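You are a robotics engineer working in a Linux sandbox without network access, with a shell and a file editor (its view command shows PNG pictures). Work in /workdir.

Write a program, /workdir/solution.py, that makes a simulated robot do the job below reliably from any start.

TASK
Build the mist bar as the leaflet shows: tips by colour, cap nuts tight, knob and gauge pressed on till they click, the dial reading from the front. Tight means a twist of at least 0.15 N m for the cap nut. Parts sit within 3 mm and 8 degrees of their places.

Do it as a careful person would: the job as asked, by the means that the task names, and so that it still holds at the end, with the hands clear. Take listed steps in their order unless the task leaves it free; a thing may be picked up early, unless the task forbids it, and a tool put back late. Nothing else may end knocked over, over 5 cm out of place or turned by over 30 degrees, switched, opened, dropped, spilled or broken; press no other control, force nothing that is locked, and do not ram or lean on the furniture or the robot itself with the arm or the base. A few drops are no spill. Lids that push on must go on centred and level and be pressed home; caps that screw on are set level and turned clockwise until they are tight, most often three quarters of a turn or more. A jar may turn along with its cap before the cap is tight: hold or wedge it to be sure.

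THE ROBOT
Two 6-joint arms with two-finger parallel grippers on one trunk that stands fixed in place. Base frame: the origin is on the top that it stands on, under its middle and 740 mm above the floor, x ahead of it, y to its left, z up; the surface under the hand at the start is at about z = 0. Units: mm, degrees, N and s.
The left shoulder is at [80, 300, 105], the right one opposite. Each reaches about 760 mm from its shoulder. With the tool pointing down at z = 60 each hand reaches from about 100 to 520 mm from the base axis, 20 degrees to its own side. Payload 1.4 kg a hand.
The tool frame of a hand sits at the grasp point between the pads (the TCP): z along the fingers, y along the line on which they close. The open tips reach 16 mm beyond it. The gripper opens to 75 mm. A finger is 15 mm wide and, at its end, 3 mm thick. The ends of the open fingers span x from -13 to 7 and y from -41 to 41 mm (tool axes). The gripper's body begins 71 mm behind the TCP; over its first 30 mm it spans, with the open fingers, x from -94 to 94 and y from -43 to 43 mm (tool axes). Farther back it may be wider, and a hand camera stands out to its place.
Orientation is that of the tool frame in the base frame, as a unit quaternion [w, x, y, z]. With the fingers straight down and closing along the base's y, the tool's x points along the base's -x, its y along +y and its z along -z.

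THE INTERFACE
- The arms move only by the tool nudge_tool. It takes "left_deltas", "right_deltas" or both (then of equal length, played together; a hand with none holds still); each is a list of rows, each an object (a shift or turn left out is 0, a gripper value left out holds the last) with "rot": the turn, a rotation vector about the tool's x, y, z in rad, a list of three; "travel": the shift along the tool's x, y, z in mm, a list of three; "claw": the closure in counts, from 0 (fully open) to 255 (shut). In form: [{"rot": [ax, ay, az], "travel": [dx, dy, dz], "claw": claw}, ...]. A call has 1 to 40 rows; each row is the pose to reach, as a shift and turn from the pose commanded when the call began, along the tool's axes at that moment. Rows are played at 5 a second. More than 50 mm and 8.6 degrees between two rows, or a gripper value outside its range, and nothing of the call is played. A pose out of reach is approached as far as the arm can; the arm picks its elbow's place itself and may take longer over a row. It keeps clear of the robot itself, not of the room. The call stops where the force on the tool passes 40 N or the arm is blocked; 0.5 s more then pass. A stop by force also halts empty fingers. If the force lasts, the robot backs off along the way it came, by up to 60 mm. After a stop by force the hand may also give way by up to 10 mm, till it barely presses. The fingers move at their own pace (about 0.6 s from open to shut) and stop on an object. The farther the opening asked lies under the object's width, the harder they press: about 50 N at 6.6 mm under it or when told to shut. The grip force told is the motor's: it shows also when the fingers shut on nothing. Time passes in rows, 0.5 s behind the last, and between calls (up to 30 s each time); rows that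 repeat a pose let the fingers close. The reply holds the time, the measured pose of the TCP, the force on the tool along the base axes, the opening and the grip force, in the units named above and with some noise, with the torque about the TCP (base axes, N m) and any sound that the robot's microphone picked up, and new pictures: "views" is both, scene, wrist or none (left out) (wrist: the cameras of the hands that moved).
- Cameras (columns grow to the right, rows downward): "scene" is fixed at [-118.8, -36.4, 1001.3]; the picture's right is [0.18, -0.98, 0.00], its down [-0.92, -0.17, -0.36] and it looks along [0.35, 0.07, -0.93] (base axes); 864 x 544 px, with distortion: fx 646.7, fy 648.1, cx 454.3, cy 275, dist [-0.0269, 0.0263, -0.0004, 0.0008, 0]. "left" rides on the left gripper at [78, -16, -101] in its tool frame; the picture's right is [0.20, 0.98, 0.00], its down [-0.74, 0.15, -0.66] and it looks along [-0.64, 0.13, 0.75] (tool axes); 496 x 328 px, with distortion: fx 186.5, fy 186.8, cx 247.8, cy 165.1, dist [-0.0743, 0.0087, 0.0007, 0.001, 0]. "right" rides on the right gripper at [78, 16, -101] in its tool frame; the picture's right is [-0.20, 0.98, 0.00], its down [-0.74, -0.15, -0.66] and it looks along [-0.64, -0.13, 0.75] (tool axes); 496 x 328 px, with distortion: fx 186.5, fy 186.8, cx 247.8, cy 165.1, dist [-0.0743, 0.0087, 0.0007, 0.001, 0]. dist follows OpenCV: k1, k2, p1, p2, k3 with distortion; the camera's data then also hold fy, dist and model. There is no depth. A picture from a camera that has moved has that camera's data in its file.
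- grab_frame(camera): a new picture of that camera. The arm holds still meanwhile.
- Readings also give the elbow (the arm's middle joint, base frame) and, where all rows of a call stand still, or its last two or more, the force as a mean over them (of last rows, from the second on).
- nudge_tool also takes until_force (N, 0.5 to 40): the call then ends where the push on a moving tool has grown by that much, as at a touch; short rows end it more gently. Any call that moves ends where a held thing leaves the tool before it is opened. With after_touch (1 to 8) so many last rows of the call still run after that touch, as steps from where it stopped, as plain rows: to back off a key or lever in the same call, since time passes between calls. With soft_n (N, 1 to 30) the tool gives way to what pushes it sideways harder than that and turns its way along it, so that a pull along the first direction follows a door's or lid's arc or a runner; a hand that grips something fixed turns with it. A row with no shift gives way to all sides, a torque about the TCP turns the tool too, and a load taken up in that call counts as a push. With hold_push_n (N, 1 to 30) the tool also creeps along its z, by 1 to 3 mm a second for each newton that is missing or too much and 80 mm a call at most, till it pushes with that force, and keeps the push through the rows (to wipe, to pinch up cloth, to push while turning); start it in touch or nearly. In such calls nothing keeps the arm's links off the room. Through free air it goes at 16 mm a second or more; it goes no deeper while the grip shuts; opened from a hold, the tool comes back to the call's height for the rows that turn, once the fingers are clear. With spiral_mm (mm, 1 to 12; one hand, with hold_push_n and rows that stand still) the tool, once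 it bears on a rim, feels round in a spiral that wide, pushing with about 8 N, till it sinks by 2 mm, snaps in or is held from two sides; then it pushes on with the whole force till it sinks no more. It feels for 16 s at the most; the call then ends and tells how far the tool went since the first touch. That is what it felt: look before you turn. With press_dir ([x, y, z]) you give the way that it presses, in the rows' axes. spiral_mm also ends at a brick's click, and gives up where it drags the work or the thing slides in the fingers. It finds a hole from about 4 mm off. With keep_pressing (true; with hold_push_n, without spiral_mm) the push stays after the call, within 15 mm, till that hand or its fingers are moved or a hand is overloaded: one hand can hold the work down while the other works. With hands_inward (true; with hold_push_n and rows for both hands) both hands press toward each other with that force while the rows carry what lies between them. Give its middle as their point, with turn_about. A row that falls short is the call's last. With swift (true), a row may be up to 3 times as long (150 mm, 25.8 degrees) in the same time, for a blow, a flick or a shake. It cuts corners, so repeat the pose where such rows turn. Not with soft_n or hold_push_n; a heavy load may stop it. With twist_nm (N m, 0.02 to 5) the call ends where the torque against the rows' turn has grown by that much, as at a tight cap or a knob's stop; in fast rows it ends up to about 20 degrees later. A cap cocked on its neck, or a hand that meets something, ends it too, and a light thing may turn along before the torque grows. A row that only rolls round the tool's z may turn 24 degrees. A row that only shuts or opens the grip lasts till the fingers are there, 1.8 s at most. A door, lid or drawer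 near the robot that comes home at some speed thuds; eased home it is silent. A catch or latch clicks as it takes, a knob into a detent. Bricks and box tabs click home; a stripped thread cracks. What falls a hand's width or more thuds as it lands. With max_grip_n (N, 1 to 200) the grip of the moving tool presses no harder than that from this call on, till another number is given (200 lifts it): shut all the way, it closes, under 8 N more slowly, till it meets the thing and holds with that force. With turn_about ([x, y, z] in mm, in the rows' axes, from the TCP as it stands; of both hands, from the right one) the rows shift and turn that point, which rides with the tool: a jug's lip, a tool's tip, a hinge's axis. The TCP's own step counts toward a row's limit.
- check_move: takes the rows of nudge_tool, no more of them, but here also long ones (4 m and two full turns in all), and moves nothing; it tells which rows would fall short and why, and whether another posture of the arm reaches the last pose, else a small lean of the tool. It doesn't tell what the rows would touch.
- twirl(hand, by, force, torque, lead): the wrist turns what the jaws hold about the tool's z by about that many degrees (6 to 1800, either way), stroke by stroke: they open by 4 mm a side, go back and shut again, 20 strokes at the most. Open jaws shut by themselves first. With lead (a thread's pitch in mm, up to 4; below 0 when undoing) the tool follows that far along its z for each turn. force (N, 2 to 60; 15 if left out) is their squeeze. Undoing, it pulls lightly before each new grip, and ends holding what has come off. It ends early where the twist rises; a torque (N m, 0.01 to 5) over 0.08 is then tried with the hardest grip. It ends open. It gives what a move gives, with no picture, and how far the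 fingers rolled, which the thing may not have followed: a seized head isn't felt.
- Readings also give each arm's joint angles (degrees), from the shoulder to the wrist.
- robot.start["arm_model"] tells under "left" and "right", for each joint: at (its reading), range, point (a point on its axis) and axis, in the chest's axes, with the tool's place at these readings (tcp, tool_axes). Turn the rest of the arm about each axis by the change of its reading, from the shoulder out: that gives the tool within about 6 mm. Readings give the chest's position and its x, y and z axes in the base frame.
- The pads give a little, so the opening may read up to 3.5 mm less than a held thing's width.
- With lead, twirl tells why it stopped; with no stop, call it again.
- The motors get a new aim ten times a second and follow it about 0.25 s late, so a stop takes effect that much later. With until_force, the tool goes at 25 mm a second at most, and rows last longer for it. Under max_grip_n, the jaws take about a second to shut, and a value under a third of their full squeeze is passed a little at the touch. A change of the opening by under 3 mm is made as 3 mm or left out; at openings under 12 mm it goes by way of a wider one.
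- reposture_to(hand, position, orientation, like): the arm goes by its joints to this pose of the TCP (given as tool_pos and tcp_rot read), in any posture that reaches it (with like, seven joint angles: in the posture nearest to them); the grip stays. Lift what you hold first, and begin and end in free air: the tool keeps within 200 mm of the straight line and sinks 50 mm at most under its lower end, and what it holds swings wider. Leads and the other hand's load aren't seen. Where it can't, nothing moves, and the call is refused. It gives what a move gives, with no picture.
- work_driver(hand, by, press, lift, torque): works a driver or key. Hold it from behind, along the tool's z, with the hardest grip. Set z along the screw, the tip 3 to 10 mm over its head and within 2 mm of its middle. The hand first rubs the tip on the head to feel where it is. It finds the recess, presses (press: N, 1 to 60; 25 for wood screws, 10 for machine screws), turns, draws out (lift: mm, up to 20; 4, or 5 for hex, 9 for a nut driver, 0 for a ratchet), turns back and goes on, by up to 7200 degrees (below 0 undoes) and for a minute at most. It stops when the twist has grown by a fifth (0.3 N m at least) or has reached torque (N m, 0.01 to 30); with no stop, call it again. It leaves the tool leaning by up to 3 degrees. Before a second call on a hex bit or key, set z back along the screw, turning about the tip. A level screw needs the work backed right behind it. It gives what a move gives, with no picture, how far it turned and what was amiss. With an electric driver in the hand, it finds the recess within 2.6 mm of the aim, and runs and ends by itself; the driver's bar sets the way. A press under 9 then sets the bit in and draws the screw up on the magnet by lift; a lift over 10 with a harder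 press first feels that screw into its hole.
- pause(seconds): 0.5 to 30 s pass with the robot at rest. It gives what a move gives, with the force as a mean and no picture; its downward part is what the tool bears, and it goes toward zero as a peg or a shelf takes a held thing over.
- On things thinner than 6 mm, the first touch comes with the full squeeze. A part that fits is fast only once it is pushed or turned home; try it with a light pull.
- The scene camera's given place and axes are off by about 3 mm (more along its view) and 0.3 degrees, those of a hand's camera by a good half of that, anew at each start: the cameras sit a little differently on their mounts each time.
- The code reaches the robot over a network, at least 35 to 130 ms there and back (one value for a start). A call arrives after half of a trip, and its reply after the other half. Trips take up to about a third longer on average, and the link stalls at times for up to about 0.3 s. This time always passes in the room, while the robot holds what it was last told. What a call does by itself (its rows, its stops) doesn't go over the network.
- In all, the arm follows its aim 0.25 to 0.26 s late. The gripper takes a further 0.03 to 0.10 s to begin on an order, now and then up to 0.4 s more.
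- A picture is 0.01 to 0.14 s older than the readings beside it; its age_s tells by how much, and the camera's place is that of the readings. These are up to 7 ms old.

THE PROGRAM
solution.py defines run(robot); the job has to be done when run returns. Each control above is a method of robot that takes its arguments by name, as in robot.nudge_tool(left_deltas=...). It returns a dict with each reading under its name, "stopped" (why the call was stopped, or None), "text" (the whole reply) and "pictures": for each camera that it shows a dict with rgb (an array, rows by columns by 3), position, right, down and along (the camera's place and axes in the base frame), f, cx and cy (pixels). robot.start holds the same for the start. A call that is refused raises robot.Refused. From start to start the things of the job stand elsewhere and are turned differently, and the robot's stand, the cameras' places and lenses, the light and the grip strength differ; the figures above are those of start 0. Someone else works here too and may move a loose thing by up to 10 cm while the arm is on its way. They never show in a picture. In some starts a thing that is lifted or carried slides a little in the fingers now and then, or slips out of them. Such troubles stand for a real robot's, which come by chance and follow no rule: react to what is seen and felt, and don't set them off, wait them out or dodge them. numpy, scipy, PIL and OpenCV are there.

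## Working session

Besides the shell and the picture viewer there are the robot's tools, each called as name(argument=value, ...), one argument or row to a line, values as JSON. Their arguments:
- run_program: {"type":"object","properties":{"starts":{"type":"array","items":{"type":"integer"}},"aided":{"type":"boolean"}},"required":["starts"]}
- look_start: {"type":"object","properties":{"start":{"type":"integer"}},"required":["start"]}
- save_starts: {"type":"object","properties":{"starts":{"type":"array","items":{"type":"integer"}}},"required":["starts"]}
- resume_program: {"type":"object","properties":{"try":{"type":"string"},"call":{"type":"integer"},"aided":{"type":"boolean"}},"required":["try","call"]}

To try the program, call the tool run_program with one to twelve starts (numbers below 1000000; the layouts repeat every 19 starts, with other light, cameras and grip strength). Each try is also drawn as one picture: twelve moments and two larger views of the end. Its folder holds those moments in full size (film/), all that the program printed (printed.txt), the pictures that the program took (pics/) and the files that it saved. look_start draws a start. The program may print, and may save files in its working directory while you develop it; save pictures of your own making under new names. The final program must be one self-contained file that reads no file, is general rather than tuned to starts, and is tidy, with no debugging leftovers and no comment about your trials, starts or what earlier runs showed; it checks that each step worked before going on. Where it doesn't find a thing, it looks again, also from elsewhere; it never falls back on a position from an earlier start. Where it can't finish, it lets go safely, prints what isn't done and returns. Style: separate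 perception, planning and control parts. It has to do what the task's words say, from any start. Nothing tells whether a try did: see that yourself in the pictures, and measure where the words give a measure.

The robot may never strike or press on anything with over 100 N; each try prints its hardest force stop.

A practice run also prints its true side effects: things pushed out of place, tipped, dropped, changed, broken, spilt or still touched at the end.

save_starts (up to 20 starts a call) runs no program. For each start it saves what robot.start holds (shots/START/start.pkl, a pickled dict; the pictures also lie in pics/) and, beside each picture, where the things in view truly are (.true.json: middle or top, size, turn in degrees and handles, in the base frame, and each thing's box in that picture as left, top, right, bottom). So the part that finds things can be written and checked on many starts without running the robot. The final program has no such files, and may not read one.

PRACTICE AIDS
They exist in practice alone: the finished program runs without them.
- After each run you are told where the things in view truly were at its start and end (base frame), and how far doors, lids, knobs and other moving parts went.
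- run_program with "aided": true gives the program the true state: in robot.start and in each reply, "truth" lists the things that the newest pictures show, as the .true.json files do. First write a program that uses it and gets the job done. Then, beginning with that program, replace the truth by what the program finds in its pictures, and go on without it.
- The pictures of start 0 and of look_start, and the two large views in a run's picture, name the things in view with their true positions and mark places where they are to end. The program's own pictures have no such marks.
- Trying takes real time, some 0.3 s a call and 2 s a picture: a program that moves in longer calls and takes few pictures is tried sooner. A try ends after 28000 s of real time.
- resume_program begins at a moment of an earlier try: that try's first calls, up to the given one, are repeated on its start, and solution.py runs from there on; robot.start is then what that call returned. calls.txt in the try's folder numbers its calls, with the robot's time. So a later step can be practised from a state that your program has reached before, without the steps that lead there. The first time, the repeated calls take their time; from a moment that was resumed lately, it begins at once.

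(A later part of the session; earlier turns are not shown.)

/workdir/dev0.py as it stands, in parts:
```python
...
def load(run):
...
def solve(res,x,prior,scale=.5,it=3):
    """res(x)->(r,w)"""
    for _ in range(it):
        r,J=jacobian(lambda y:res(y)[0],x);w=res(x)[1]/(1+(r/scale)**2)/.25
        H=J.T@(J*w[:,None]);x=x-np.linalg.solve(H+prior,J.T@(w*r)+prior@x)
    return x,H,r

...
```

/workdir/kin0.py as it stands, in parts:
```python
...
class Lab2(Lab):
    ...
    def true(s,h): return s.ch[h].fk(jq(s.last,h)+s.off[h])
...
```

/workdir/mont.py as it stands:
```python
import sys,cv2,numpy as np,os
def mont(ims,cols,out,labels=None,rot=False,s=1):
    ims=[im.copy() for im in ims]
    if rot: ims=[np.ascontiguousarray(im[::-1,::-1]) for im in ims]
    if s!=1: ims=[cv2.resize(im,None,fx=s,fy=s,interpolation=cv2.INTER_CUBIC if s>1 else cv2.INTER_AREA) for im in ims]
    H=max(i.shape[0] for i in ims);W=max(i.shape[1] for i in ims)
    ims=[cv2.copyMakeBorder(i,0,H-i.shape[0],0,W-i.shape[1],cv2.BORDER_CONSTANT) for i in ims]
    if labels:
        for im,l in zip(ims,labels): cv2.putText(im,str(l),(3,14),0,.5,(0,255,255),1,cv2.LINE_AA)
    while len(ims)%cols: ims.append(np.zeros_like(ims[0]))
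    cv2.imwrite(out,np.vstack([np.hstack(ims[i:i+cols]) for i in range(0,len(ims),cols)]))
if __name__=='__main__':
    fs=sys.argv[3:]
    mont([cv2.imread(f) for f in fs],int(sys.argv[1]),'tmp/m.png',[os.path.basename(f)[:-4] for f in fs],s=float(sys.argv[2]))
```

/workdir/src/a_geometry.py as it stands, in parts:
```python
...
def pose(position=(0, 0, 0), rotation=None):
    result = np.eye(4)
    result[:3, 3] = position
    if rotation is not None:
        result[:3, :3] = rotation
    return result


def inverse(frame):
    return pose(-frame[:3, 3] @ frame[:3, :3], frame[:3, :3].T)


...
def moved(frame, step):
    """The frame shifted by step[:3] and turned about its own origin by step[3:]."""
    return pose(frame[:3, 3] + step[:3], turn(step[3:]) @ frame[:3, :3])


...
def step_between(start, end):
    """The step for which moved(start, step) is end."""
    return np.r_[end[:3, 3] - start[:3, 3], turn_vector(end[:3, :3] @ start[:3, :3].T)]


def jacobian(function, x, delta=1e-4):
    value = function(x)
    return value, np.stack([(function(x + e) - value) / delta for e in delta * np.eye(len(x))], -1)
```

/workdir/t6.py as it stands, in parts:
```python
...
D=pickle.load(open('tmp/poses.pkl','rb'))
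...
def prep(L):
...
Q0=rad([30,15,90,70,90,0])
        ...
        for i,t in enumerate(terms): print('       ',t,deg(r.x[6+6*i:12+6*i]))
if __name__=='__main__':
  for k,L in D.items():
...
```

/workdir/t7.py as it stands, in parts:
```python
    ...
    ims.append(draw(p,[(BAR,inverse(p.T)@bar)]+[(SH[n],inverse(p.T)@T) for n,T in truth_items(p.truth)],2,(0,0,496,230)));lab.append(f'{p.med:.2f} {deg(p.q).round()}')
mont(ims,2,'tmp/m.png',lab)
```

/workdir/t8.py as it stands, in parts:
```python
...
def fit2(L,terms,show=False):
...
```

```bash
cd /workdir && cat > t9.py <<'EOF'
from t8 import *
for k in [(0,'right'),(15,'left')]:
    L0=D[k];L=prep(L0)
    E=fit2(L,['off','mount'],True)
    for o,e in zip(L,E):
        i=[id(a) for a in L0].index(id(o))
        print('%2d'%i,deg(o['q']).round().astype(int),o['tool'][:3,3].round().astype(int),e.round(1),'sd',o['sd'][:3].round(1),'%.2f'%o['med'])
EOF
time OMP_NUM_THREADS=1 python t9.py
```

```text
   ['off', 'mount'] cost 1439 rms [5.3  5.56 2.47 0.43 1.14 0.29]
        off [-2.31  3.1  -3.7   4.83 -0.3  -2.92]
        mount [-4.21 -0.51  5.19  0.03  0.74  0.02]
 1 [  0  -6 104  81  90   0] [ 261 -299  150] [ -8.6 -10.2   0.6   0.2  -0.6   0.3] sd [0.4 0.4 0.4] 0.33
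 2 [  0  -6 104  81  90   0] [ 261 -300  149] [-8.  -9.6  1.9  0.1 -0.5  0. ] sd [0.4 0.4 0.4] 0.33
 3 [  0  -6 104  81  90   0] [ 260 -300  149] [-8.8 -9.8  2.2  0.1 -0.7  0.1] sd [0.4 0.4 0.5] 0.32
 4 [  0  -6 104  81  90   0] [ 260 -300  149] [ -8.8 -10.1   2.3   0.1  -0.6   0.2] sd [0.4 0.4 0.4] 0.32
 5 [  0  -6 104  81  90   0] [ 260 -300  149] [ -8.8 -10.7   0.9   0.3  -0.8   0.2] sd [0.4 0.4 0.4] 0.32
 6 [ 63  24  83  76 109 -72] [304 -26 116] [-6.1  5.7 -1.4 -0.4 -1.  -0. ] sd [0.4 0.2 0.1] 0.49
 7 [ 34  -1 108  81  76   5] [ 195 -154  130] [-0.6  2.3  1.1  0.4  0.7 -0.2] sd [0.5 0.4 0.3] 0.40
 9 [ 60  24  83  74  94 -39] [262 -21  94] [-5.1  7.5 -2.5 -0.5 -0.6 -0.1] sd [0.2 0.2 0.2] 0.47
10 [ 58  18  88  74 102  21] [244 -42 105] [-4.4  3.8 -4.5 -0.2 -0.9 -0.3] sd [0.3 0.2 0.2] 0.43
11 [ 34  17  91  73  82 -30] [ 313 -131   96] [-1.3 -0.3 -2.7 -0.2  0.2 -0.2] sd [0.3 0.2 0.3] 0.45
12 [ 34  18  89  75  82 -31] [ 315 -130   99] [-1.8  0.2 -2.5 -0.2  0.  -0. ] sd [0.3 0.2 0.3] 0.42
13 [ 34  19  90  75  81 -30] [ 311 -129   94] [-2.6  0.1 -3.6  0.  -0.1 -0.1] sd [0.3 0.2 0.3] 0.43
14 [ 34  16  92  73  81 -30] [ 307 -128   96] [-2.3  1.7 -2.4 -0.1 -0.2 -0. ] sd [0.3 0.2 0.3] 0.43
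15 [ 15   9 102  77 100 -40] [ 312 -291  110] [-3.1 -6.5 -1.2 -0.4  1.1 -0.2] sd [0.7 0.4 0.6] 0.28
16 [ 49  -1 110  55  93  47] [244 -55 107] [-1.9  5.2 -0.2 -0.  -1.2  0. ] sd [0.2 0.1 0.2] 0.44
18 [ 64  28  67  78 114 -72] [330  18 165] [-5.1  4.2 -1.4 -0.5 -1.2 -0.3] sd [0.5 0.3 0.1] 0.45
20 [31  9 93 66 84 10] [ 324 -114  130] [-1.8 -0.8 -1.5 -0.  -1.1  0. ] sd [0.2 0.2 0.1] 0.48
21 [31  9 94 66 84 10] [ 321 -115  130] [-2.8 -0.4 -1.2 -0.1 -1.4  0. ] sd [0.2 0.2 0.1] 0.45
22 [31 10 92 68 85 10] [ 322 -118  130] [-1.6 -1.3 -1.8 -0.  -1.  -0.2] sd [0.2 0.2 0.1] 0.46
23 [32  9 94 64 85  9] [ 326 -111  124] [-1.8  0.  -1.4 -0.2 -1.1  0.1] sd [0.2 0.1 0.1] 0.49
24 [ 44   4 103  64  93 -40] [ 298 -120  113] [-3.9  4.9  2.4 -0.5 -1.3 -0.1] sd [0.3 0.3 0.3] 0.43
25 [ 21  10  98  80  79 -15] [ 275 -194  115] [-2.4 -4.4 -2.4  0.5  0.2 -0.2] sd [0.6 0.3 0.2] 0.42
26 [ 40 -12 108  72  99   4] [ 246 -177  154] [-4.7  3.5  3.4 -0.7 -0.9 -0.1] sd [0.4 0.3 0.2] 0.35
27 [ 11   7 102  74  82 -69] [ 333 -265  100] [-3.9 -6.5 -3.4 -0.   0.2 -0.3] sd [0.4 0.2 0.4] 0.35
33 [  7  -7 109  58  76   4] [ 331 -223  138] [-8.1 -6.8 -0.8 -0.7 -3.2 -0. ] sd [0.5 0.2 0.4] 0.33
34 [  2  -3 110  76  75 -29] [ 271 -271  117] [-7.2 -7.   1.  -0.2 -1.   0.1] sd [0.3 0.2 0.3] 0.37
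35 [44  7 89 63 94 48] [308 -32 165] [-3.4  2.  -1.9 -0.2 -1.7  0.1] sd [0.4 0.2 0.2] 0.35
36 [ 30   0 100  65  77 -59] [ 331 -143  147] [-4.6  2.1  5.2 -0.9 -2.  -0.5] sd [0.4 0.3 0.3] 0.45
37 [ 49  -8 114  75  90 -25] [ 202 -167  117] [-8.5  7.   1.5 -0.4 -1.1 -0. ] sd [0.3 0.3 0.3] 0.35
38 [ 30  -2 107  73 100  -6] [ 273 -218  127] [ 1.5 -2.3  2.2 -0.4  0.9 -0.3] sd [0.5 0.3 0.2] 0.37
39 [ 30  -3 108  72 101  -7] [ 276 -219  123] [ 0.5 -1.6  2.6 -0.4  0.8 -0.2] sd [0.5 0.2 0.2] 0.43
40 [ 29  -2 105  75 101  -7] [ 278 -221  133] [-4.2 -1.1  1.6 -0.6 -0.1 -0.4] sd [0.4 0.2 0.2] 0.42
41 [ 29  -2 105  74 101  -6] [ 278 -218  133] [-3.9 -0.2  2.2 -0.6 -0.2 -0.1] sd [0.4 0.2 0.2] 0.43
42 [ 34   4  99  71  90 -66] [ 330 -163  131] [-2.9  2.2  1.9 -0.6 -1.1  0.1] sd [0.7 0.6 0.5] 0.41
43 [ 37 -11 116  77 100 -55] [ 249 -238  130] [-7.2  0.7  2.7  0.1 -0.6 -0.1] sd [0.7 0.7 0.5] 0.25
44 [ 29  -3 100  79  68 -51] [ 263 -157  156] [-7.2  2.4  1.6 -0.2 -2.1 -0.6] sd [0.5 0.5 0.5] 0.40
45 [ 37  16  86  75 106  67] [ 334 -100  122] [-3.8 -3.1 -0.2  0.3 -0.5 -0.1] sd [0.3 0.2 0.2] 0.44
46 [ 34   7  95  78  76 -44] [ 281 -137  134] [-7.8  2.4  0.2 -0.1 -1.9 -0.4] sd [0.5 0.5 0.4] 0.44
47 [ 62  16  84  72 108  21] [251 -19 138] [-5.2  7.8 -4.1 -0.7 -1.4 -0.4] sd [0.3 0.2 0.3] 0.36
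48 [ 63  15  86  71 108  21] [247 -20 134] [-6.3  9.1 -4.2 -0.6 -1.7 -0.5] sd [0.3 0.2 0.3] 0.38
49 [ 62  16  83  73 108  22] [249 -18 137] [-4.1  7.6 -3.6 -0.7 -1.3 -0.6] sd [0.3 0.2 0.3] 0.36
50 [ 62  16  83  73 108  20] [249 -18 140] [-4.9  8.5 -3.6 -0.6 -1.5 -0.8] sd [0.4 0.2 0.3] 0.34
51 [ 67   3 106  73 104 -33] [ 212 -106  119] [-12.6  12.4  -1.5  -0.8  -2.   -0.2] sd [0.9 0.5 0.4] 0.29
52 [ 12 -19 116  78  75 -54] [ 234 -255  138] [-0.1 -1.6  5.2 -0.3  0.2 -0. ] sd [0.8 0.3 0.5] 0.26
53 [ 48   9 100  81  93  -3] [ 221 -137  113] [-2.   3.9 -0.6 -0.   0.6 -0.1] sd [0.4 0.3 0.2] 0.32
54 [ 19 -10 119  71 105  68] [ 258 -234   95] [-3.5 -2.9  1.5 -1.1 -0.2 -0.8] sd [0.9 1.  0.8] 0.37
55 [42 13 92 71 97 29] [290 -91 114] [-2.3  1.5 -1.2 -0.  -0.2  0.1] sd [0.2 0.2 0.1] 0.45
   ['off', 'mount'] cost 376 rms [1.42 1.08 1.02 0.25 0.38 0.16]
        off [ 0.59  0.37  0.22 -0.76  1.5   2.  ]
        mount [ 1.08  1.17 -2.3  -0.12 -0.12 -0.02]
 1 [  0  -5 104  82  90   0] [261 299 150] [-0.   0.4 -1.5 -0.1 -0.1  0.1] sd [0.4 0.3 0.4] 0.31
 2 [  0  -6 104  82  90   0] [260 299 150] [ 0.1  0.  -1.3 -0.1 -0.3  0. ] sd [0.4 0.3 0.4] 0.32
 3 [  0  -6 104  82  90   0] [260 299 150] [ 0.2 -0.3 -1.1 -0.1 -0.2  0.1] sd [0.4 0.3 0.5] 0.31
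 4 [  0  -6 104  82  90   0] [260 300 150] [ 0.  -0.2 -1.1 -0.1 -0.1  0.1] sd [0.4 0.3 0.4] 0.33
 5 [  0  -6 104  82  90   0] [260 300 150] [ 0.4  0.3 -1.2 -0.2 -0.   0.2] sd [0.4 0.3 0.4] 0.33
 6 [ 36  -6 115  58 104  61] [285 137 104] [ 0.4 -0.5 -0.5  0.  -0.  -0.1] sd [0.2 0.1 0.1] 0.33
 7 [ 11  -8 109  74  75 -66] [294 250 132] [1.6 1.5 0.6 0.1 0.5 0.2] sd [0.4 0.3 0.2] 0.34
 8 [ 40   7 108  79  97  -6] [228 190  96] [-0.1  0.7  1.5  0.4  0.1 -0.3] sd [0.3 0.2 0.3] 0.29
 9 [  9 -18 124  74  79 -85] [246 282 104] [ 1.4  3.5 -1.9 -0.6  0.5  0.1] sd [0.4 0.3 0.3] 0.33
11 [  1 -11 117  73  80 -17] [243 281 114] [ 0.9 -0.5  1.2  0.1  0.1  0. ] sd [0.2 0.2 0.3] 0.38
12 [ -1 -12 118  74  79 -18] [238 283 115] [ 0.4 -0.   1.1 -0.1  0.2  0.1] sd [0.2 0.2 0.3] 0.36
13 [  0 -11 117  72  79 -16] [246 281 112] [ 0.6 -1.   0.8  0.   0.1 -0.2] sd [0.2 0.2 0.2] 0.37
14 [  0 -11 117  72  80 -17] [247 282 113] [ 1.1 -0.2  1.1 -0.1  0.1 -0.1] sd [0.2 0.2 0.2] 0.37
15 [  7  -6 119  72 104 -53] [264 351 104] [ 4.2 -2.2  1.   0.5  1.  -0.3] sd [1.2 0.7 1.2] 0.30
16 [ 31 -25 127  64  94  24] [210 203 107] [ 0.6 -0.3 -0.8  0.2 -0.3 -0.2] sd [0.1 0.1 0.2] 0.34
17 [  0  -5 118  69  90 -27] [260 319  90] [ 3.7  0.2  1.3 -0.   1.3  0.2] sd [0.3 0.2 0.3] 0.49
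18 [ 40 -14 119  74  89  48] [177 157 115] [ 0.1  0.  -0.   0.2  0.1 -0.3] sd [0.2 0.2 0.2] 0.37
19 [ 52  -3 101  76 109  52] [234 112 151] [-0.2  0.4 -0.3 -0.1 -0.2 -0.1] sd [0.2 0.2 0.3] 0.42
20 [31 -4 99 74 84 13] [265 143 165] [ 0.8  0.6 -0.  -0.2  0.1  0.1] sd [0.3 0.2 0.2] 0.36
21 [30 -4 99 74 83 12] [265 146 164] [ 1.   0.6  0.2 -0.1  0.1  0. ] sd [0.3 0.2 0.2] 0.40
22 [ 31  -6 102  71  83  13] [264 141 161] [-0.6  0.4 -0.4 -0.2  0.  -0.2] sd [0.3 0.2 0.2] 0.39
23 [ 31  -4 101  71  84  13] [267 141 157] [ 0.6  0.5 -0.2 -0.1  0.1 -0. ] sd [0.3 0.2 0.2] 0.36
24 [ 34   8  93  75 107  86] [332 126 131] [ 0.9 -0.   0.6 -0.2 -0.2  0.1] sd [0.3 0.2 0.2] 0.46
25 [ 45 -13 110  71  93 -15] [230 161 149] [ 1.4  0.6  0.6  0.2  0.3 -0.2] sd [0.3 0.2 0.3] 0.37
27 [ 27   5  98  71  96 -28] [332 208 133] [-0.7 -0.5 -0.   0.  -0.2 -0.1] sd [0.3 0.2 0.2] 0.41
28 [ 10 -16 110  80 101 -22] [247 316 166] [ 1.7 -0.4 -0.2  0.2  0.1  0.1] sd [0.4 0.3 0.3] 0.38
29 [ 40  -2 114  50  86  -2] [280 102  93] [-0.5  0.7  0.2 -0.2 -0.  -0.1] sd [0.1 0.1 0.1] 0.39
30 [ 40  -2 114  49  86  -2] [282 101  93] [-0.7  1.   0.1 -0.2  0.1 -0.2] sd [0.1 0.1 0.1] 0.40
31 [ 39  -2 113  51  85  -3] [282 106  96] [ 0.2  1.5  0.4 -0.2  0.1  0.1] sd [0.1 0.1 0.1] 0.41
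32 [ 40  -2 113  50  85  -2] [282 102  96] [-0.7  1.1 -0.1 -0.3 -0.  -0.1] sd [0.1 0.1 0.1] 0.40
33 [ 15  -9 120  62  93  -8] [273 259  92] [-0.3 -0.3 -0.4  0.2 -0.3  0. ] sd [0.2 0.1 0.2] 0.35
34 [ 35 -14 120  57  92  30] [246 148 107] [ 0.2  0.4 -0.4 -0.   0.  -0.2] sd [0.1 0.1 0.2] 0.41
35 [ 45  -7 113  61  88  49] [222  83 122] [ 1.   1.1  1.4 -0.3  0.4 -0.2] sd [0.2 0.2 0.2] 0.44
36 [ 55  22  77  74  82 -80] [304 -12 129] [-1.4  2.1  2.4  0.1 -0.7  0. ] sd [0.3 0.2 0.2] 0.45
37 [ 47  10  95  79 104 -33] [286 148 134] [0.4 2.9 1.3 0.2 0.1 0.2] sd [0.5 0.3 0.2] 0.37
38 [ 12   2  99  79 106 -25] [310 309 153] [-1.3  2.3 -3.3 -0.6 -0.5  0.2] sd [0.5 0.2 0.3] 0.48
39 [ 12   2  97  80 105 -24] [312 309 156] [-0.4  1.1 -1.2 -0.2 -0.2  0. ] sd [0.5 0.2 0.3] 0.42
40 [ 12   2  97  79 106 -26] [317 310 156] [-0.3 -0.  -1.2  0.  -0.3 -0.1] sd [0.5 0.2 0.3] 0.38
41 [ 12   3  97  79 106 -25] [316 311 156] [-0.3  0.8 -0.8 -0.  -0.2 -0. ] sd [0.5 0.2 0.3] 0.39
42 [ 29  -1 112  64 108  58] [299 187  90] [-0.1 -0.4 -0.6 -0.1 -0.2 -0.2] sd [0.2 0.2 0.2] 0.35
43 [ -2  -2 102  69  82 -36] [334 311 143] [-0.6 -0.4 -0.2 -0.1 -0.2  0.2] sd [0.4 0.2 0.2] 0.40
44 [31  4 94 63 79  1] [320 105 156] [-2.5  0.8 -0.5 -0.4 -0.5 -0.1] sd [0.4 0.2 0.3] 0.38
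46 [ -1 -18 122  58  76 -76] [314 307 118] [ 3.  -0.9  0.7  0.3  0.7 -0.2] sd [0.3 0.2 0.3] 0.27
47 [ 38   3 110  77  92  35] [212 157 100] [-0.4  0.1  0.5  0.4  0.3 -0.2] sd [0.2 0.2 0.2] 0.45
48 [ 38   4 107  78  92  35] [218 153 106] [-0.   0.3  1.   0.3  0.2 -0.1] sd [0.2 0.2 0.2] 0.39
49 [ 37   3 108  77  92  34] [216 157 101] [ 0.8  0.4  0.8  0.3  0.3 -0.1] sd [0.2 0.2 0.2] 0.41
50 [ 38   2 110  77  92  34] [210 157 102] [-0.2  0.5  0.7  0.3  0.4 -0.4] sd [0.2 0.2 0.2] 0.44
51 [10  8 94 81 76 36] [304 187 148] [-3.7 -1.4  0.6  0.2 -0.9  0.2] sd [0.9 0.3 0.2] 0.29
52 [54 14 83 71 89 40] [240  -4 149] [-0.6  0.2  0.4  0.1 -0.1  0. ] sd [0.2 0.2 0.1] 0.42
55 [ -4 -10 120  58  86 -31] [301 327  96] [ 0.9 -0.1 -1.3 -0.4  0.1 -0.1] sd [0.2 0.2 0.2] 0.40
56 [ -6 -10 106  76  72 -61] [299 311 158] [ 2.1  1.6 -0.9 -0.4  0.4 -0. ] sd [0.4 0.2 0.2] 0.40
57 [ -7  -9 104  76  71 -61] [302 312 159] [ 2.2  1.9 -1.  -0.6  0.4 -0.1] sd [0.4 0.2 0.2] 0.40
58 [ -7  -9 104  77  72 -62] [300 314 160] [ 2.2  1.1 -0.5 -0.3  0.3 -0.1] sd [0.4 0.2 0.3] 0.38
59 [ -5 -10 105  76  73 -59] [301 309 162] [ 3.   1.  -0.6 -0.3  0.3 -0.4] sd [0.4 0.2 0.2] 0.38
real	0m3.343s
user	0m3.246s
sys	0m0.048s
```

```bash
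cd /workdir && cat > t8.py <<'EOF'
from t6 import *
sds=dict(off=[.1]*6,tool=[5]*3+[.08]*3,world=[15]*3+[.08]*3,base=[15]*3+[.05]*3,grav=[.03]*6,gain=[.05]*6,dir=[.01]*6,mount=[2]*3+[.004]*3,sq=[.05]*6,wt=[15]*3+[1e-5]*3,gsign=[.02]*6)
def pred(o,x,terms):
    v={t:x[6*i:6*i+6] for i,t in enumerate(terms)};z=np.zeros(6)
    dq=v.get('off',z)+v.get('grav',z)*o['g']/np.array([1,5,5,1,1,1])+v.get('gain',z)*(o['q']-Q0)+v.get('dir',z)*o['dir']+v.get('sq',z)*(o['q']-Q0)**2+v.get('gsign',z)*np.tanh(o['g']/.02)
    T=pose(*o['ch'].fk(o['q']+dq))
    T=moved(np.eye(4),v.get('base',z))@moved(T,v.get('world',z)+v.get('wt',z))@moved(np.eye(4),v.get('tool',z))
    return T@moved(o['mount'],v.get('mount',z))
def fit2(L,terms,show=False):
    sd=np.concatenate([sds[t] for t in terms]);x=np.zeros(len(sd))
    for it in range(4):
        r,J=jacobian(lambda x:np.concatenate([o['L']@step_between(o['T'],pred(o,x,terms)) for o in L]),x,1e-5)
        for _ in range(1 if it<1 else 8):
            rr=r if _==0 else r+J@dx
            w=np.repeat(1/(1+(rr.reshape(-1,6)**2).sum(1)/12),6) if it else np.ones(len(r))
            dx=-np.linalg.solve(J.T@(J*w[:,None])+np.diag(sd**-2),J.T@(w*r)+x/sd**2)
        x=x+dx
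    E=np.array([step_between(o['T']@inverse(o['mount']),pred(o,x,terms)@inverse(o['mount'])) for o in L]);E[:,3:]=deg(E[:,3:])
    print('  ',terms,'chi med %.1f'%np.median((rr.reshape(-1,6)**2).sum(1)),'sd@tcp',E.std(0))
    if show:
        for i,t in enumerate(terms): 
            v=x[6*i:6*i+6];print('       ',t,deg(v) if t in('off','grav','gain','dir','sq','gsign') else np.r_[v[:3],deg(v[3:])])
    return E
if __name__=='__main__':
  for k in [(0,'right'),(15,'right'),(5,'left'),(0,'left')]:
    L=prep(D[k]);print(k,len(L))
    fit2(L,['off','mount']);fit2(L,['off','mount','wt'],True);fit2(L,['off','mount','base'],True);fit2(L,['off','mount','gain'],True);fit2(L,['off','mount','base','gain','grav','dir'],True)
EOF
time OMP_NUM_THREADS=1 python t8.py
```

```text
(0, 'right') 47
   ['off', 'mount'] chi med 241.2 sd@tcp [2.32 5.31 2.6  0.42 0.9  0.24]
   ['off', 'mount', 'wt'] chi med 32.1 sd@tcp [1.49 0.76 1.03 0.33 0.83 0.22]
        off [-0.16  0.25 -0.2   5.11 -0.74 -0.79]
        mount [-2.7  -0.39 -1.88  0.16  0.2   0.  ]
        wt [23.38 -0.86 -7.75 -0.    0.    0.  ]
   ['off', 'mount', 'base'] chi med 28.5 sd@tcp [1.4  0.73 0.95 0.28 0.78 0.22]
        off [-2.04 -0.35 -0.32  5.2  -0.75 -0.88]
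        mount [-2.49 -0.35 -1.68  0.15  0.17  0.  ]
        base [12.7  -3.19 -7.69 -0.32  0.75  1.78]
   ['off', 'mount', 'gain'] chi med 192.9 sd@tcp [1.62 4.08 1.53 0.53 0.82 0.59]
        off [-2.2   3.71 -4.24  5.19 -0.26 -2.91]
        mount [-2.74 -0.65  3.42 -0.27  0.38  0.01]
        gain [-1.38 -3.7  -1.7  -2.67 -0.23  0.1 ]
   ['off', 'mount', 'base', 'gain', 'grav', 'dir'] chi med 17.2 sd@tcp [1.31 0.6  0.91 0.28 0.69 0.16]
        off [-2.03  0.52  0.65  3.11 -0.51 -0.9 ]
        mount [-2.51 -0.37  1.63  0.07  0.17 -0.  ]
        base [12.5  -2.08  4.46 -0.11  0.86  1.76]
        gain [ 0.25  1.61 -0.03  0.91 -0.33  0.08]
        grav [ 0.   -0.53  0.78  1.05  0.04  0.  ]
        dir [-0.13 -0.06 -0.03 -0.02 -0.05 -0.07]
(15, 'right') 43
   ['off', 'mount'] chi med 351.8 sd@tcp [2.57 5.37 2.48 0.42 0.74 0.18]
   ['off', 'mount', 'wt'] chi med 31.9 sd@tcp [1.3  0.9  1.03 0.39 0.58 0.16]
        off [ 0.27  0.63  0.27  4.93 -0.01  3.01]
        mount [-1.26  1.99 -6.11  0.14 -0.17 -0.05]
        wt [23.32 -3.17 -5.85  0.    0.    0.  ]
   ['off', 'mount', 'base'] chi med 27.4 sd@tcp [1.29 0.86 0.98 0.34 0.61 0.17]
        off [-1.72 -0.04  0.1   5.14 -0.12  2.8 ]
        mount [-0.92  1.84 -5.98  0.11 -0.24 -0.04]
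        base [12.95 -5.39 -7.43 -0.4   0.63  1.81]
   ['off', 'mount', 'gain'] chi med 254.5 sd@tcp [2.04 3.8  1.54 0.61 0.94 0.54]
        off [-2.1   3.43 -3.35  5.01  0.25  0.54]
        mount [-1.64  0.18 -0.1   0.11 -0.13 -0.  ]
        gain [-1.7  -3.46 -1.08 -2.73  0.6  -0.3 ]
   ['off', 'mount', 'base', 'gain', 'grav', 'dir'] chi med 14.4 sd@tcp [1.16 0.63 0.97 0.27 0.5  0.16]
        off [-1.84  2.83  0.65  1.02  0.17  2.74]
        mount [-1.82  1.99 -2.37  0.15 -0.01 -0.05]
        base [12.93 -3.32 13.99  0.12  0.3   1.83]
        gain [ 0.23  3.19 -0.09  1.96 -0.33  0.04]
        grav [ 0.   -1.45  2.68  1.52  0.21 -0.  ]
        dir [-0.12 -0.05 -0.01 -0.02 -0.05 -0.06]
(5, 'left') 44
   ['off', 'mount'] chi med 172.2 sd@tcp [1.39 4.23 2.53 0.34 0.45 0.16]
   ['off', 'mount', 'wt'] chi med 26.4 sd@tcp [0.93 0.65 2.39 0.34 0.51 0.17]
        off [ 0.59  0.15 -0.07  3.18  1.45  0.34]
        mount [-2.06  2.1  -1.81 -0.26  0.01 -0.05]
        wt [13.59 -0.12 -6.19 -0.   -0.    0.  ]
   ['off', 'mount', 'base'] chi med 24.4 sd@tcp [1.05 0.63 2.05 0.31 0.52 0.17]
        off [-0.66 -0.1  -0.32  3.42  1.31  0.26]
        mount [-1.96  2.54 -1.41 -0.16  0.01 -0.07]
        base [ 7.25  1.72 -8.86  0.45  0.03 -1.14]
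   ['off', 'mount', 'gain'] chi med 122.7 sd@tcp [1.12 2.64 2.45 0.42 0.55 0.37]
        off [-0.51  2.27 -1.8   2.68  1.74 -0.75]
        mount [-3.01  2.67  1.09 -0.02  0.02 -0.05]
        gain [-1.13 -0.97 -0.3  -2.21  0.2   0.04]
   ['off', 'mount', 'base', 'gain', 'grav', 'dir'] chi med 13.8 sd@tcp [0.88 0.47 1.91 0.32 0.46 0.14]
        off [-0.61  3.02 -0.68  0.55  1.3   0.26]
        mount [-1.98  2.19  1.62 -0.28 -0.   -0.05]
        base [ 7.07  1.69  6.05  0.32  0.02 -1.12]
        gain [ 0.03  3.78  0.31  2.02 -0.42  0.04]
        grav [ 0.   -1.65  2.32  1.14  0.35 -0.  ]
        dir [-0.1  -0.01 -0.   -0.01  0.    0.01]
(0, 'left') 44
   ['off', 'mount'] chi med 57.7 sd@tcp [2.25 1.33 1.65 0.22 0.7  0.19]
   ['off', 'mount', 'wt'] chi med 31.6 sd@tcp [1.53 0.76 1.38 0.21 0.69 0.19]
        off [-0.76  0.62 -0.58 -0.58 -3.    1.31]
        mount [-1.12 -0.16 -3.7  -0.29  0.14  0.  ]
        wt [-2.27  5.37 -2.3   0.   -0.    0.  ]
   ['off', 'mount', 'base'] chi med 22.0 sd@tcp [1.58 0.8  1.25 0.23 0.71 0.19]
        off [-0.47  0.26 -0.42 -0.63 -3.08  1.27]
        mount [-0.67  0.75 -4.02 -0.05 -0.02 -0.02]
        base [-0.41  5.06 -5.09  0.48  0.02  0.38]
   ['off', 'mount', 'gain'] chi med 41.8 sd@tcp [2.09 1.   1.36 0.23 0.66 0.33]
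        off [-1.16  0.11  0.45 -0.6  -2.92  0.98]
        mount [-0.31  1.3  -2.73 -0.21  0.05 -0.04]
        gain [ 0.52  0.87 -0.22 -0.92 -0.4   0.48]
   ['off', 'mount', 'base', 'gain', 'grav', 'dir'] chi med 17.6 sd@tcp [1.48 0.63 1.18 0.21 0.66 0.15]
        off [-0.36 -0.34  0.81 -2.54 -3.    1.43]
        mount [-0.98  0.35 -1.13 -0.2   0.   -0.01]
        base [-0.31  5.26  6.58  0.13 -0.1   0.34]
        gain [ 0.01 -0.58  0.21  1.58 -0.5   0.15]
        grav [0.   0.64 0.29 0.96 0.23 0.  ]
        dir [-0.1   0.   -0.02 -0.01 -0.05 -0.  ]
real	0m14.281s
user	0m14.214s
sys	0m0.037s
```

```bash
cd /workdir && cat > t9.py <<'EOF'
from t8 import *
import t8
def jac_cam(o):
    return jacobian(lambda d:step_between(pose(*o['ch'].fk(o['q']))@o['mount'],pose(*o['ch'].fk(o['q']+d))@o['mount']),np.zeros(6),1e-5)[1]
W=np.full((8*130,1500,3),255,'u1')
for r,k in enumerate(D):
    L=prep(D[k]);terms=['off','mount','base']
    sd=np.concatenate([sds[t] for t in terms]);x=np.zeros(len(sd))
    for it in range(4):
        rr,J=jacobian(lambda x:np.concatenate([o['L']@step_between(o['T'],pred(o,x,terms)) for o in L]),x,1e-5)
        w=np.repeat(1/(1+(rr.reshape(-1,6)**2).sum(1)/30),6) if it>1 else np.ones(len(rr))
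        x=x-np.linalg.solve(J.T@(J*w[:,None])+np.diag(sd**-2),J.T@(w*rr)+x/sd**2)
    print(k,deg(x[:6]),x[6:9],deg(x[9:12]),x[12:15],deg(x[15:]))
    for o in L:
        e=o['L']@step_between(pred(o,x,terms),o['T']);Jc=o['L']@jac_cam(o)
        d=deg(np.linalg.solve(Jc.T@Jc+np.diag(1/rad([.15,.15,.15,1,1,.3])**2),Jc.T@e))
        p,R,P,A,F=o['ch'].fk(o['q'],True)
        t4=np.cross(R[:,2],[0,0,-1])@A[3];t5=np.cross(R[:,2],[0,0,-1])@A[4]
        for c,(xx,yy,dr) in enumerate([(deg(t4),d[3],o['dir'][3]),(deg(t5),d[4],o['dir'][4]),(deg(o['q'][3])-70,d[3],o['dir'][3])]):
            cv2.circle(W,(int(250+500*c+xx*7),int(65+130*r-yy*35)),3,(255,0,0) if dr>0 else (0,0,255),-1)
    for c in range(3): cv2.line(W,(500*c+20,65+130*r),(500*c+480,65+130*r),(0,0,0));cv2.line(W,(500*c+250,30+130*r),(500*c+250,100+130*r),(0,0,0))
cv2.imwrite('tmp/m.png',W)
EOF
time OMP_NUM_THREADS=1 python t9.py
```

```text
(0, 'left') [-0.47  0.27 -0.32 -0.72 -3.09  1.28] [-0.8   0.74 -4.16] [-0.05  0.01 -0.02] [-0.38  5.04 -4.64] [0.47 0.01 0.38]
(0, 'right') [-2.04 -0.37 -0.41  5.28 -0.75 -0.91] [-2.5  -0.31 -1.66] [0.16 0.18 0.  ] [12.63 -3.14 -8.22] [-0.34  0.73  1.77]
(1, 'left') [-0.17  0.39 -0.5  -0.29 -0.37  0.25] [ 1.04  0.96 -5.63] [-0.13  0.16 -0.04] [-1.11  0.79 -9.18] [ 0.79 -0.42  0.3 ]
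(1, 'right') [ 0.79 -0.    0.21 -2.24 -0.13  0.62] [-2.14  0.85 -3.11] [-0.05 -0.28 -0.04] [-5.14 -0.52 -1.65] [-0.58  0.33 -0.8 ]
(5, 'left') [-0.68 -0.12 -0.31  3.41  1.29  0.22] [-1.9   2.52 -1.52] [-0.17 -0.01 -0.07] [ 7.19  1.64 -9.17] [ 0.48  0.04 -1.13]
(5, 'right') [ 0.35  0.1   0.24 -2.1  -1.89  0.94] [-1.    0.36 -2.5 ] [ 0.02 -0.12  0.  ] [-4.02 -3.54 -3.27] [-0.48  0.23 -0.8 ]
(15, 'left') [ 0.38  0.25 -0.51 -0.24  1.42  1.59] [-0.03  2.12 -3.23] [-0.03 -0.06 -0.07] [-1.9  -1.55 -4.97] [0.26 0.1  0.21]
(15, 'right') [-1.76 -0.11  0.2   5.08 -0.09  2.75] [-0.79  1.8  -6.1 ] [ 0.09 -0.27 -0.04] [12.93 -5.12 -7.36] [-0.42  0.66  1.81]
real	0m6.621s
user	0m6.522s
sys	0m0.057s
```

View /workdir/tmp/m.png

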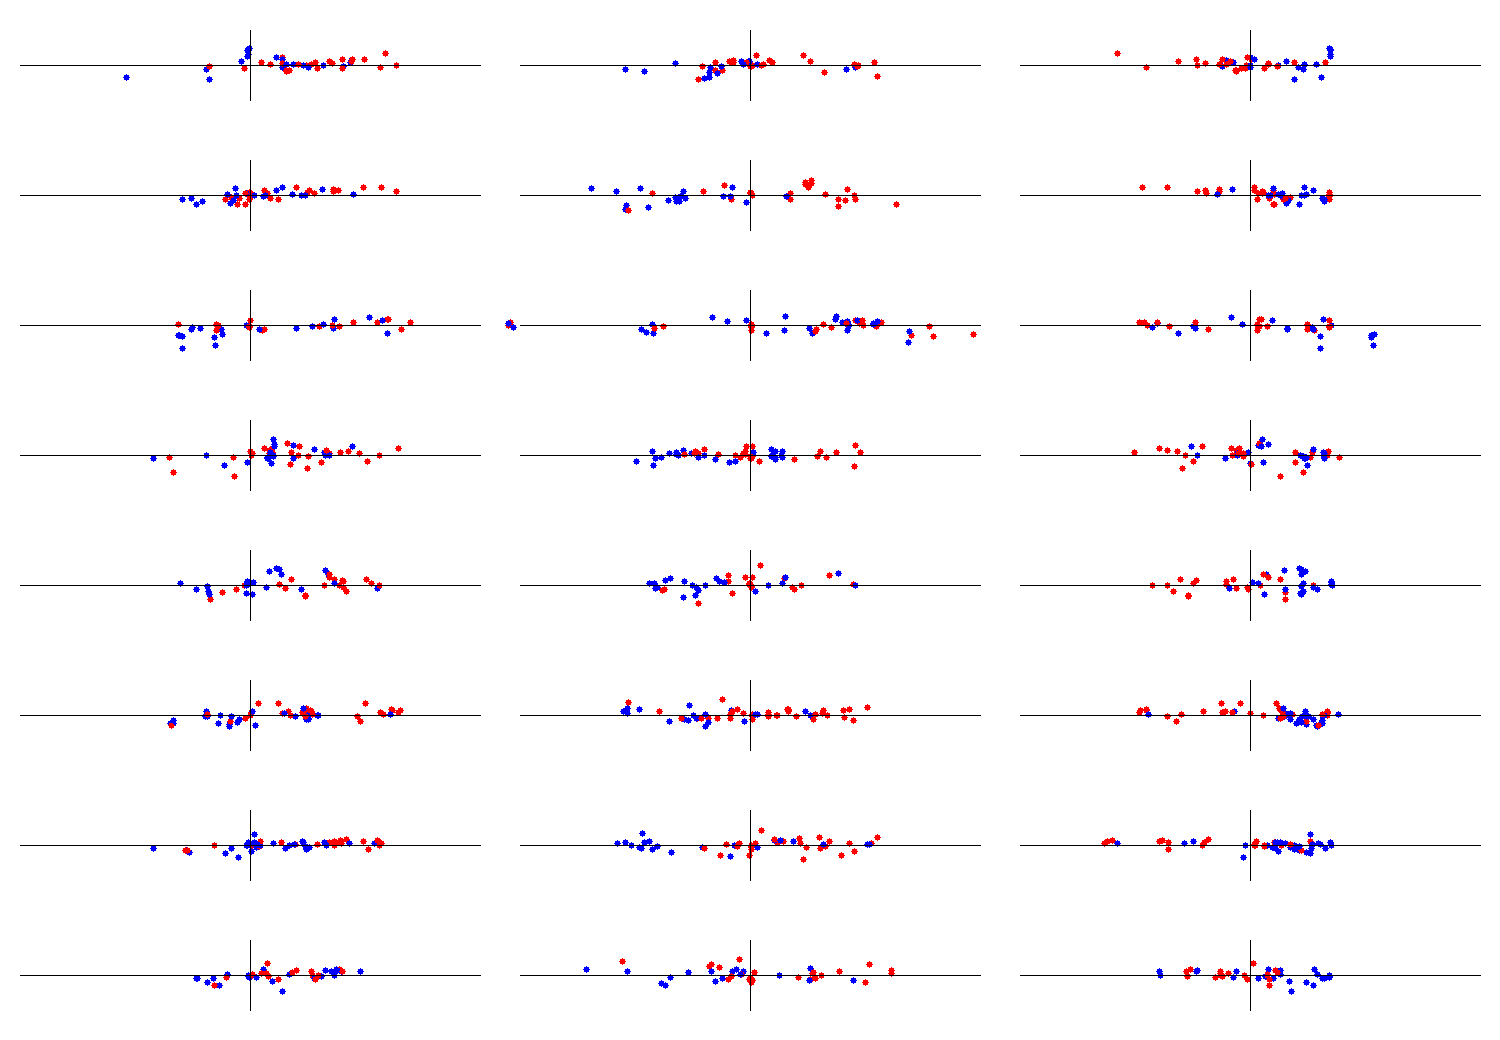

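```bash
cd /workdir
cat > t10.py <<'EOF'
from t8 import *
import t8
t8.sds['mount']=[1.7]*3+[.003]*3
t8.sds['off']=list(rad([.7,.7,.7,4,3,2]))
Ls={k:prep(D[k]) for k in D}
def run(shared,own=['off','mount','wt']):
    terms=own+shared;no=6*len(own);ns=6*len(shared);K=len(Ls)
    sd=np.concatenate([sds[t] for t in own]*K+[sds[t] for t in shared]);x=np.zeros(len(sd))
    for it in range(4):
        H=np.diag(sd**-2);g=x/sd**2;chi=[]
        for i,(k,L) in enumerate(Ls.items()):
            idx=np.r_[no*i:no*i+no,no*K:no*K+ns]
            rr,J=jacobian(lambda x:np.concatenate([o['L']@step_between(o['T'],pred(o,x,terms)) for o in L]),x[idx],1e-5)
            c=(rr.reshape(-1,6)**2).sum(1);chi.append(np.median(c))
            w=np.repeat(1/(1+c/30),6) if it>1 else np.ones(len(rr))
            H[np.ix_(idx,idx)]+=J.T@(J*w[:,None])/4;g[idx]+=J.T@(w*rr)/4
        x=x-np.linalg.solve(H,g)
    print(shared,np.round(chi,0))
    for i,t in enumerate(shared): v=x[no*K+6*i:][:6];print('   ',t,deg(v) if t!='base' else np.r_[v[:3],deg(v[3:])])
    return x,no,terms
run([]);run(['grav']);run(['grav','dir']);x,no,terms=run(['grav','dir','gsign'])
for i,(k,L) in enumerate(Ls.items()):
    v=x[no*i:no*i+no];ch=L[0]['ch']
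    p0=ch.fk(ch.at)[0];p1=ch.fk(ch.at+v[:6])[0]
    xx=np.r_[v,x[no*8:]]
    E=np.array([step_between(o['T']@inverse(o['mount']),pred(o,xx,terms)@inverse(o['mount'])) for o in L]);E[:,3:]=deg(E[:,3:])
    print(k,deg(v[:6]),v[6:9],deg(v[9:12]),'wt',v[12:15],'net',v[12:15]+p1-p0,'mad',1.48*np.median(abs(E-np.median(E,0)),0))
EOF
time OMP_NUM_THREADS=1 python t10.py
```

```text
[] [32. 35. 46. 29. 26. 24. 16. 31.]
['grav'] [25. 26. 20. 22. 20. 18. 12. 22.]
    grav [ 0.    0.39  0.48  0.53  0.89 -0.  ]
['grav', 'dir'] [23. 22. 21. 21. 17. 19.  8. 24.]
    grav [ 0.    0.35  0.49  0.54  0.83 -0.  ]
    dir [-0.09 -0.01 -0.01  0.   -0.02 -0.01]
['grav', 'dir', 'gsign'] [22. 22. 23. 21. 17. 19.  8. 23.]
    grav [ 0.    0.34  0.61  0.42  0.57 -0.  ]
    dir [-0.09 -0.01 -0.01  0.   -0.02 -0.01]
    gsign [ 0.    0.08 -0.28  0.05  0.04 -0.01]
(0, 'left') [-0.71  0.08 -0.35 -1.33 -2.89  1.35] [-0.87  0.46  0.22] [-0.19  0.05 -0.02] wt [-2.65  5.12  3.99] net [ 4.46 -0.11  4.09] mad [1.99 0.54 1.01 0.16 0.71 0.12]
(0, 'right') [-0.17 -0.41  0.19  4.16 -0.62 -0.84] [-2.64 -0.68  1.09] [0.04 0.19 0.  ] wt [22.96 -0.4  -1.39] net [ 4.87 -0.33  4.35] mad [1.11 0.52 0.9  0.24 0.55 0.18]
(1, 'left') [-0.1  -0.01 -0.21 -1.02  0.27  0.52] [ 1.57  0.53 -1.48] [-0.2   0.04 -0.02] wt [-2.73 -0.62  2.27] net [2.42 0.33 2.27] mad [0.8  0.79 0.86 0.19 0.34 0.11]
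(1, 'right') [ 0.09 -0.07  0.09 -2.77  0.05  0.63] [-2.88  1.66  0.57] [ 0.06 -0.05 -0.04] wt [-9.34 -1.05  5.48] net [ 1.85 -0.1   3.25] mad [1.09 0.64 0.96 0.15 0.64 0.13]
(5, 'left') [ 0.52 -0.33 -0.05  2.55  1.44  0.27] [-2.25  1.97  1.44] [-0.32  0.04 -0.04] wt [12.93 -0.31 -0.95] net [2.45 0.76 3.34] mad [0.81 0.61 1.31 0.41 0.57 0.1 ]
(5, 'right') [-0.37 -0.14  0.4  -2.8  -1.72  1.01] [-1.58  0.77  1.83] [ 0.11  0.04 -0.01] wt [-8.24 -3.84  5.33] net [ 1.89 -0.28  2.52] mad [1.32 0.56 0.8  0.3  0.4  0.16]
(15, 'left') [ 0.23  0.01 -0.58 -0.8   1.49  1.63] [0.05 1.88 0.68] [-0.13 -0.05 -0.05] wt [-3.27 -1.7   1.68] net [ 2.52 -0.03  3.06] mad [0.65 0.43 0.56 0.14 0.22 0.12]
(15, 'right') [ 0.12 -0.02  0.4   4.26  0.05  2.83] [-1.55  1.96 -2.69] [ 0.1  -0.07 -0.02] wt [23.06 -2.38 -0.33] net [3.87 0.17 2.6 ] mad [1.49 0.71 0.81 0.18 0.7  0.15]
real	0m32.315s
user	0m32.097s
sys	0m0.059s
```

```bash
cd /workdir
ls shots/3 shots/3/pics; python -c "
import json
d=json.load(open('shots/3/pics/000_scene.true.json'))
print(type(d)); L=d if isinstance(d,list) else d['things']
for t in L: print(t)
" | cut -c1-250
```

```text
shots/3:
pics
start.pkl

shots/3/pics:
000_left.json
000_left.png
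000_left.true.json
000_right.json
000_right.png
000_right.true.json
000_scene.json
000_scene.png
000_scene.true.json
<class 'dict'>
{'name': 'green strainer', 'centre': [140.0, 105.0, 18.0], 'size': [17.0, 17.0, 36.0], 'yaw': 82.0, 'tilt': 0, 'foot_top_z': [0.0, 36.0], 'box': [322, 316, 334, 341]}
{'name': 'black seal', 'centre': [240.0, 125.0, 14.0], 'size': [17.0, 17.0, 4.0], 'yaw': -101.0, 'tilt': 0, 'foot_top_z': [12.0, 16.0], 'box': [374, 314, 385, 320]}
{'name': 'red spray tip', 'centre': [282.0, -473.0, 13.0], 'size': [17.0, 17.0, 18.0], 'yaw': -96.0, 'tilt': 0, 'foot_top_z': [4.0, 22.0], 'box': [720, 431, 738, 453]}
{'name': 'green strainer', 'centre': [129.0, -39.0, 18.0], 'size': [17.0, 17.0, 36.0], 'yaw': 82.0, 'tilt': 0, 'foot_top_z': [0.0, 36.0], 'box': [363, 341, 377, 369]}
{'name': 'black seal', 'centre': [230.0, 71.0, 14.0], 'size': [17.0, 17.0, 4.0], 'yaw': -101.0, 'tilt': 0, 'foot_top_z': [12.0, 16.0], 'box': [386, 323, 397, 329]}
{'name': 'yellow spray tip', 'centre': [294.0, -364.0, 13.0], 'size': [17.0, 17.0, 18.0], 'yaw': -96.0, 'tilt': 0, 'foot_top_z': [4.0, 22.0], 'box': [640, 396, 656, 415]}
{'name': 'green strainer', 'centre': [133.0, 147.0, 18.0], 'size': [17.0, 17.0, 36.0], 'yaw': 0.0, 'tilt': 0, 'foot_top_z': [0.0, 36.0], 'box': [306, 311, 317, 335]}
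{'name': 'black seal', 'centre': [219.0, 17.0, 14.0], 'size': [17.0, 17.0, 4.0], 'yaw': -101.0, 'tilt': 0, 'foot_top_z': [12.0, 16.0], 'box': [399, 332, 411, 339]}
{'name': 'blue spray tip', 'centre': [288.0, -418.0, 13.0], 'size': [17.0, 17.0, 18.0], 'yaw': -96.0, 'tilt': 0, 'foot_top_z': [4.0, 22.0], 'box': [677, 412, 694, 433]}
{'name': 'cap nut', 'centre': [261.0, -152.0, 13.0], 'size': [32.0, 32.0, 25.0], 'yaw': -139.0, 'tilt': 0, 'foot_top_z': [0.0, 25.0], 'box': [497, 349, 516, 374]}
{'name': 'cap nut', 'centre': [312.0, -243.0, 13.0], 'size': [32.0, 32.0, 25.0], 'yaw': -90.0, 'tilt': 0, 'foot_top_z': [0.0, 25.0], 'box': [567, 358, 595, 386]}
{'name': 'orange valve knob', 'centre': [397.0, 112.0, 9.0], 'size': [34.0, 34.0, 18.0], 'yaw': 27.0, 'tilt': 0, 'foot_top_z': [0.0, 18.0]}
{'name': 'pressure gauge', 'centre': [343.0, -465.0, 23.0], 'size': [40.0, 40.0, 38.0], 'yaw': -96.0, 'tilt': 0, 'foot_top_z': [4.0, 42.0], 'box': [737, 390, 780, 424]}
{'name': 'leaflet', 'centre': [534.0, -223.0, 133.0], 'size': [420.0, 193.0, 265.0], 'yaw': -96.0, 'tilt': 0, 'foot_top_z': [0.0, 265.0], 'box': [543, 153, 861, 399]}
{'name': 'tip board', 'centre': [320.0, -422.0, 7.0], 'size': [170.0, 100.0, 14.0], 'yaw': -96.0, 'tilt': 0, 'foot_top_z': [0.0, 14.0], 'box': [617, 382, 809, 470]}
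{'name': 'strainer board', 'centre': [255.0, 66.0, 9.0], 'size': [170.0, 100.0, 17.0], 'yaw': -101.0, 'tilt': 0, 'foot_top_z': [0.0, 17.0], 'box': [359, 307, 424, 353]}
```

```bash
cd /workdir && cat > t11.py <<'EOF'
import json,glob,numpy as np,cv2
from mont import mont
ims=[]
col={'green':(0,160,0),'black':(0,0,0),'red':(0,0,255),'yellow':(0,200,220),'blue':(255,0,0),'cap':(120,120,120),'brass':(30,110,160),'orange':(0,130,255),'pressure':(200,0,200)}
S=.32
for s in range(19):
    T={}
    for f in glob.glob(f'shots/{s}/pics/*.true.json'):
        d=json.load(open(f))
        for t in d['things']: T[t['name'],tuple(t['centre'])]=t
    im=np.full((int(720*S),int(1250*S),3),255,'u1');px=lambda x,y:(int((650-y)*S),int((680-x)*S))
    for y in(300,-300): cv2.circle(im,px(60,y),int(450*S),(200,200,200));cv2.circle(im,px(60,y),int(45*S),(200,200,200),-1)
    for t in T.values():
        k=t['name'].split()[0]
        if k in col:
            cv2.circle(im,px(*t['centre'][:2]),4 if t['size'][0]<25 else 6,col[k],-1)
            if t['tilt']>10: cv2.circle(im,px(*t['centre'][:2]),10,col[k],1)
        else:
            a=np.radians(t['yaw']);R=np.array([[np.cos(a),-np.sin(a)],[np.sin(a),np.cos(a)]])
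            c=np.array([[1,1],[1,-1],[-1,-1],[-1,1]])*np.array(t['size'][:2])/2@R.T+t['centre'][:2]
            cv2.polylines(im,[np.array([px(*p) for p in c])],True,(90,90,90))
    cv2.rectangle(im,(0,0),(im.shape[1]-1,im.shape[0]-1),(0,0,0));cv2.putText(im,f'{s} n={len(T)}',(5,15),0,.5,(0,0,0));ims.append(im)
ims.append(ims[0]*0+255)
cv2.imwrite('tmp/m.png',np.vstack([np.hstack(ims[i:i+4]) for i in range(0,20,4)]))
print(d.keys())
EOF
python t11.py
```

```text
dict_keys(['time_s', 'things'])
```

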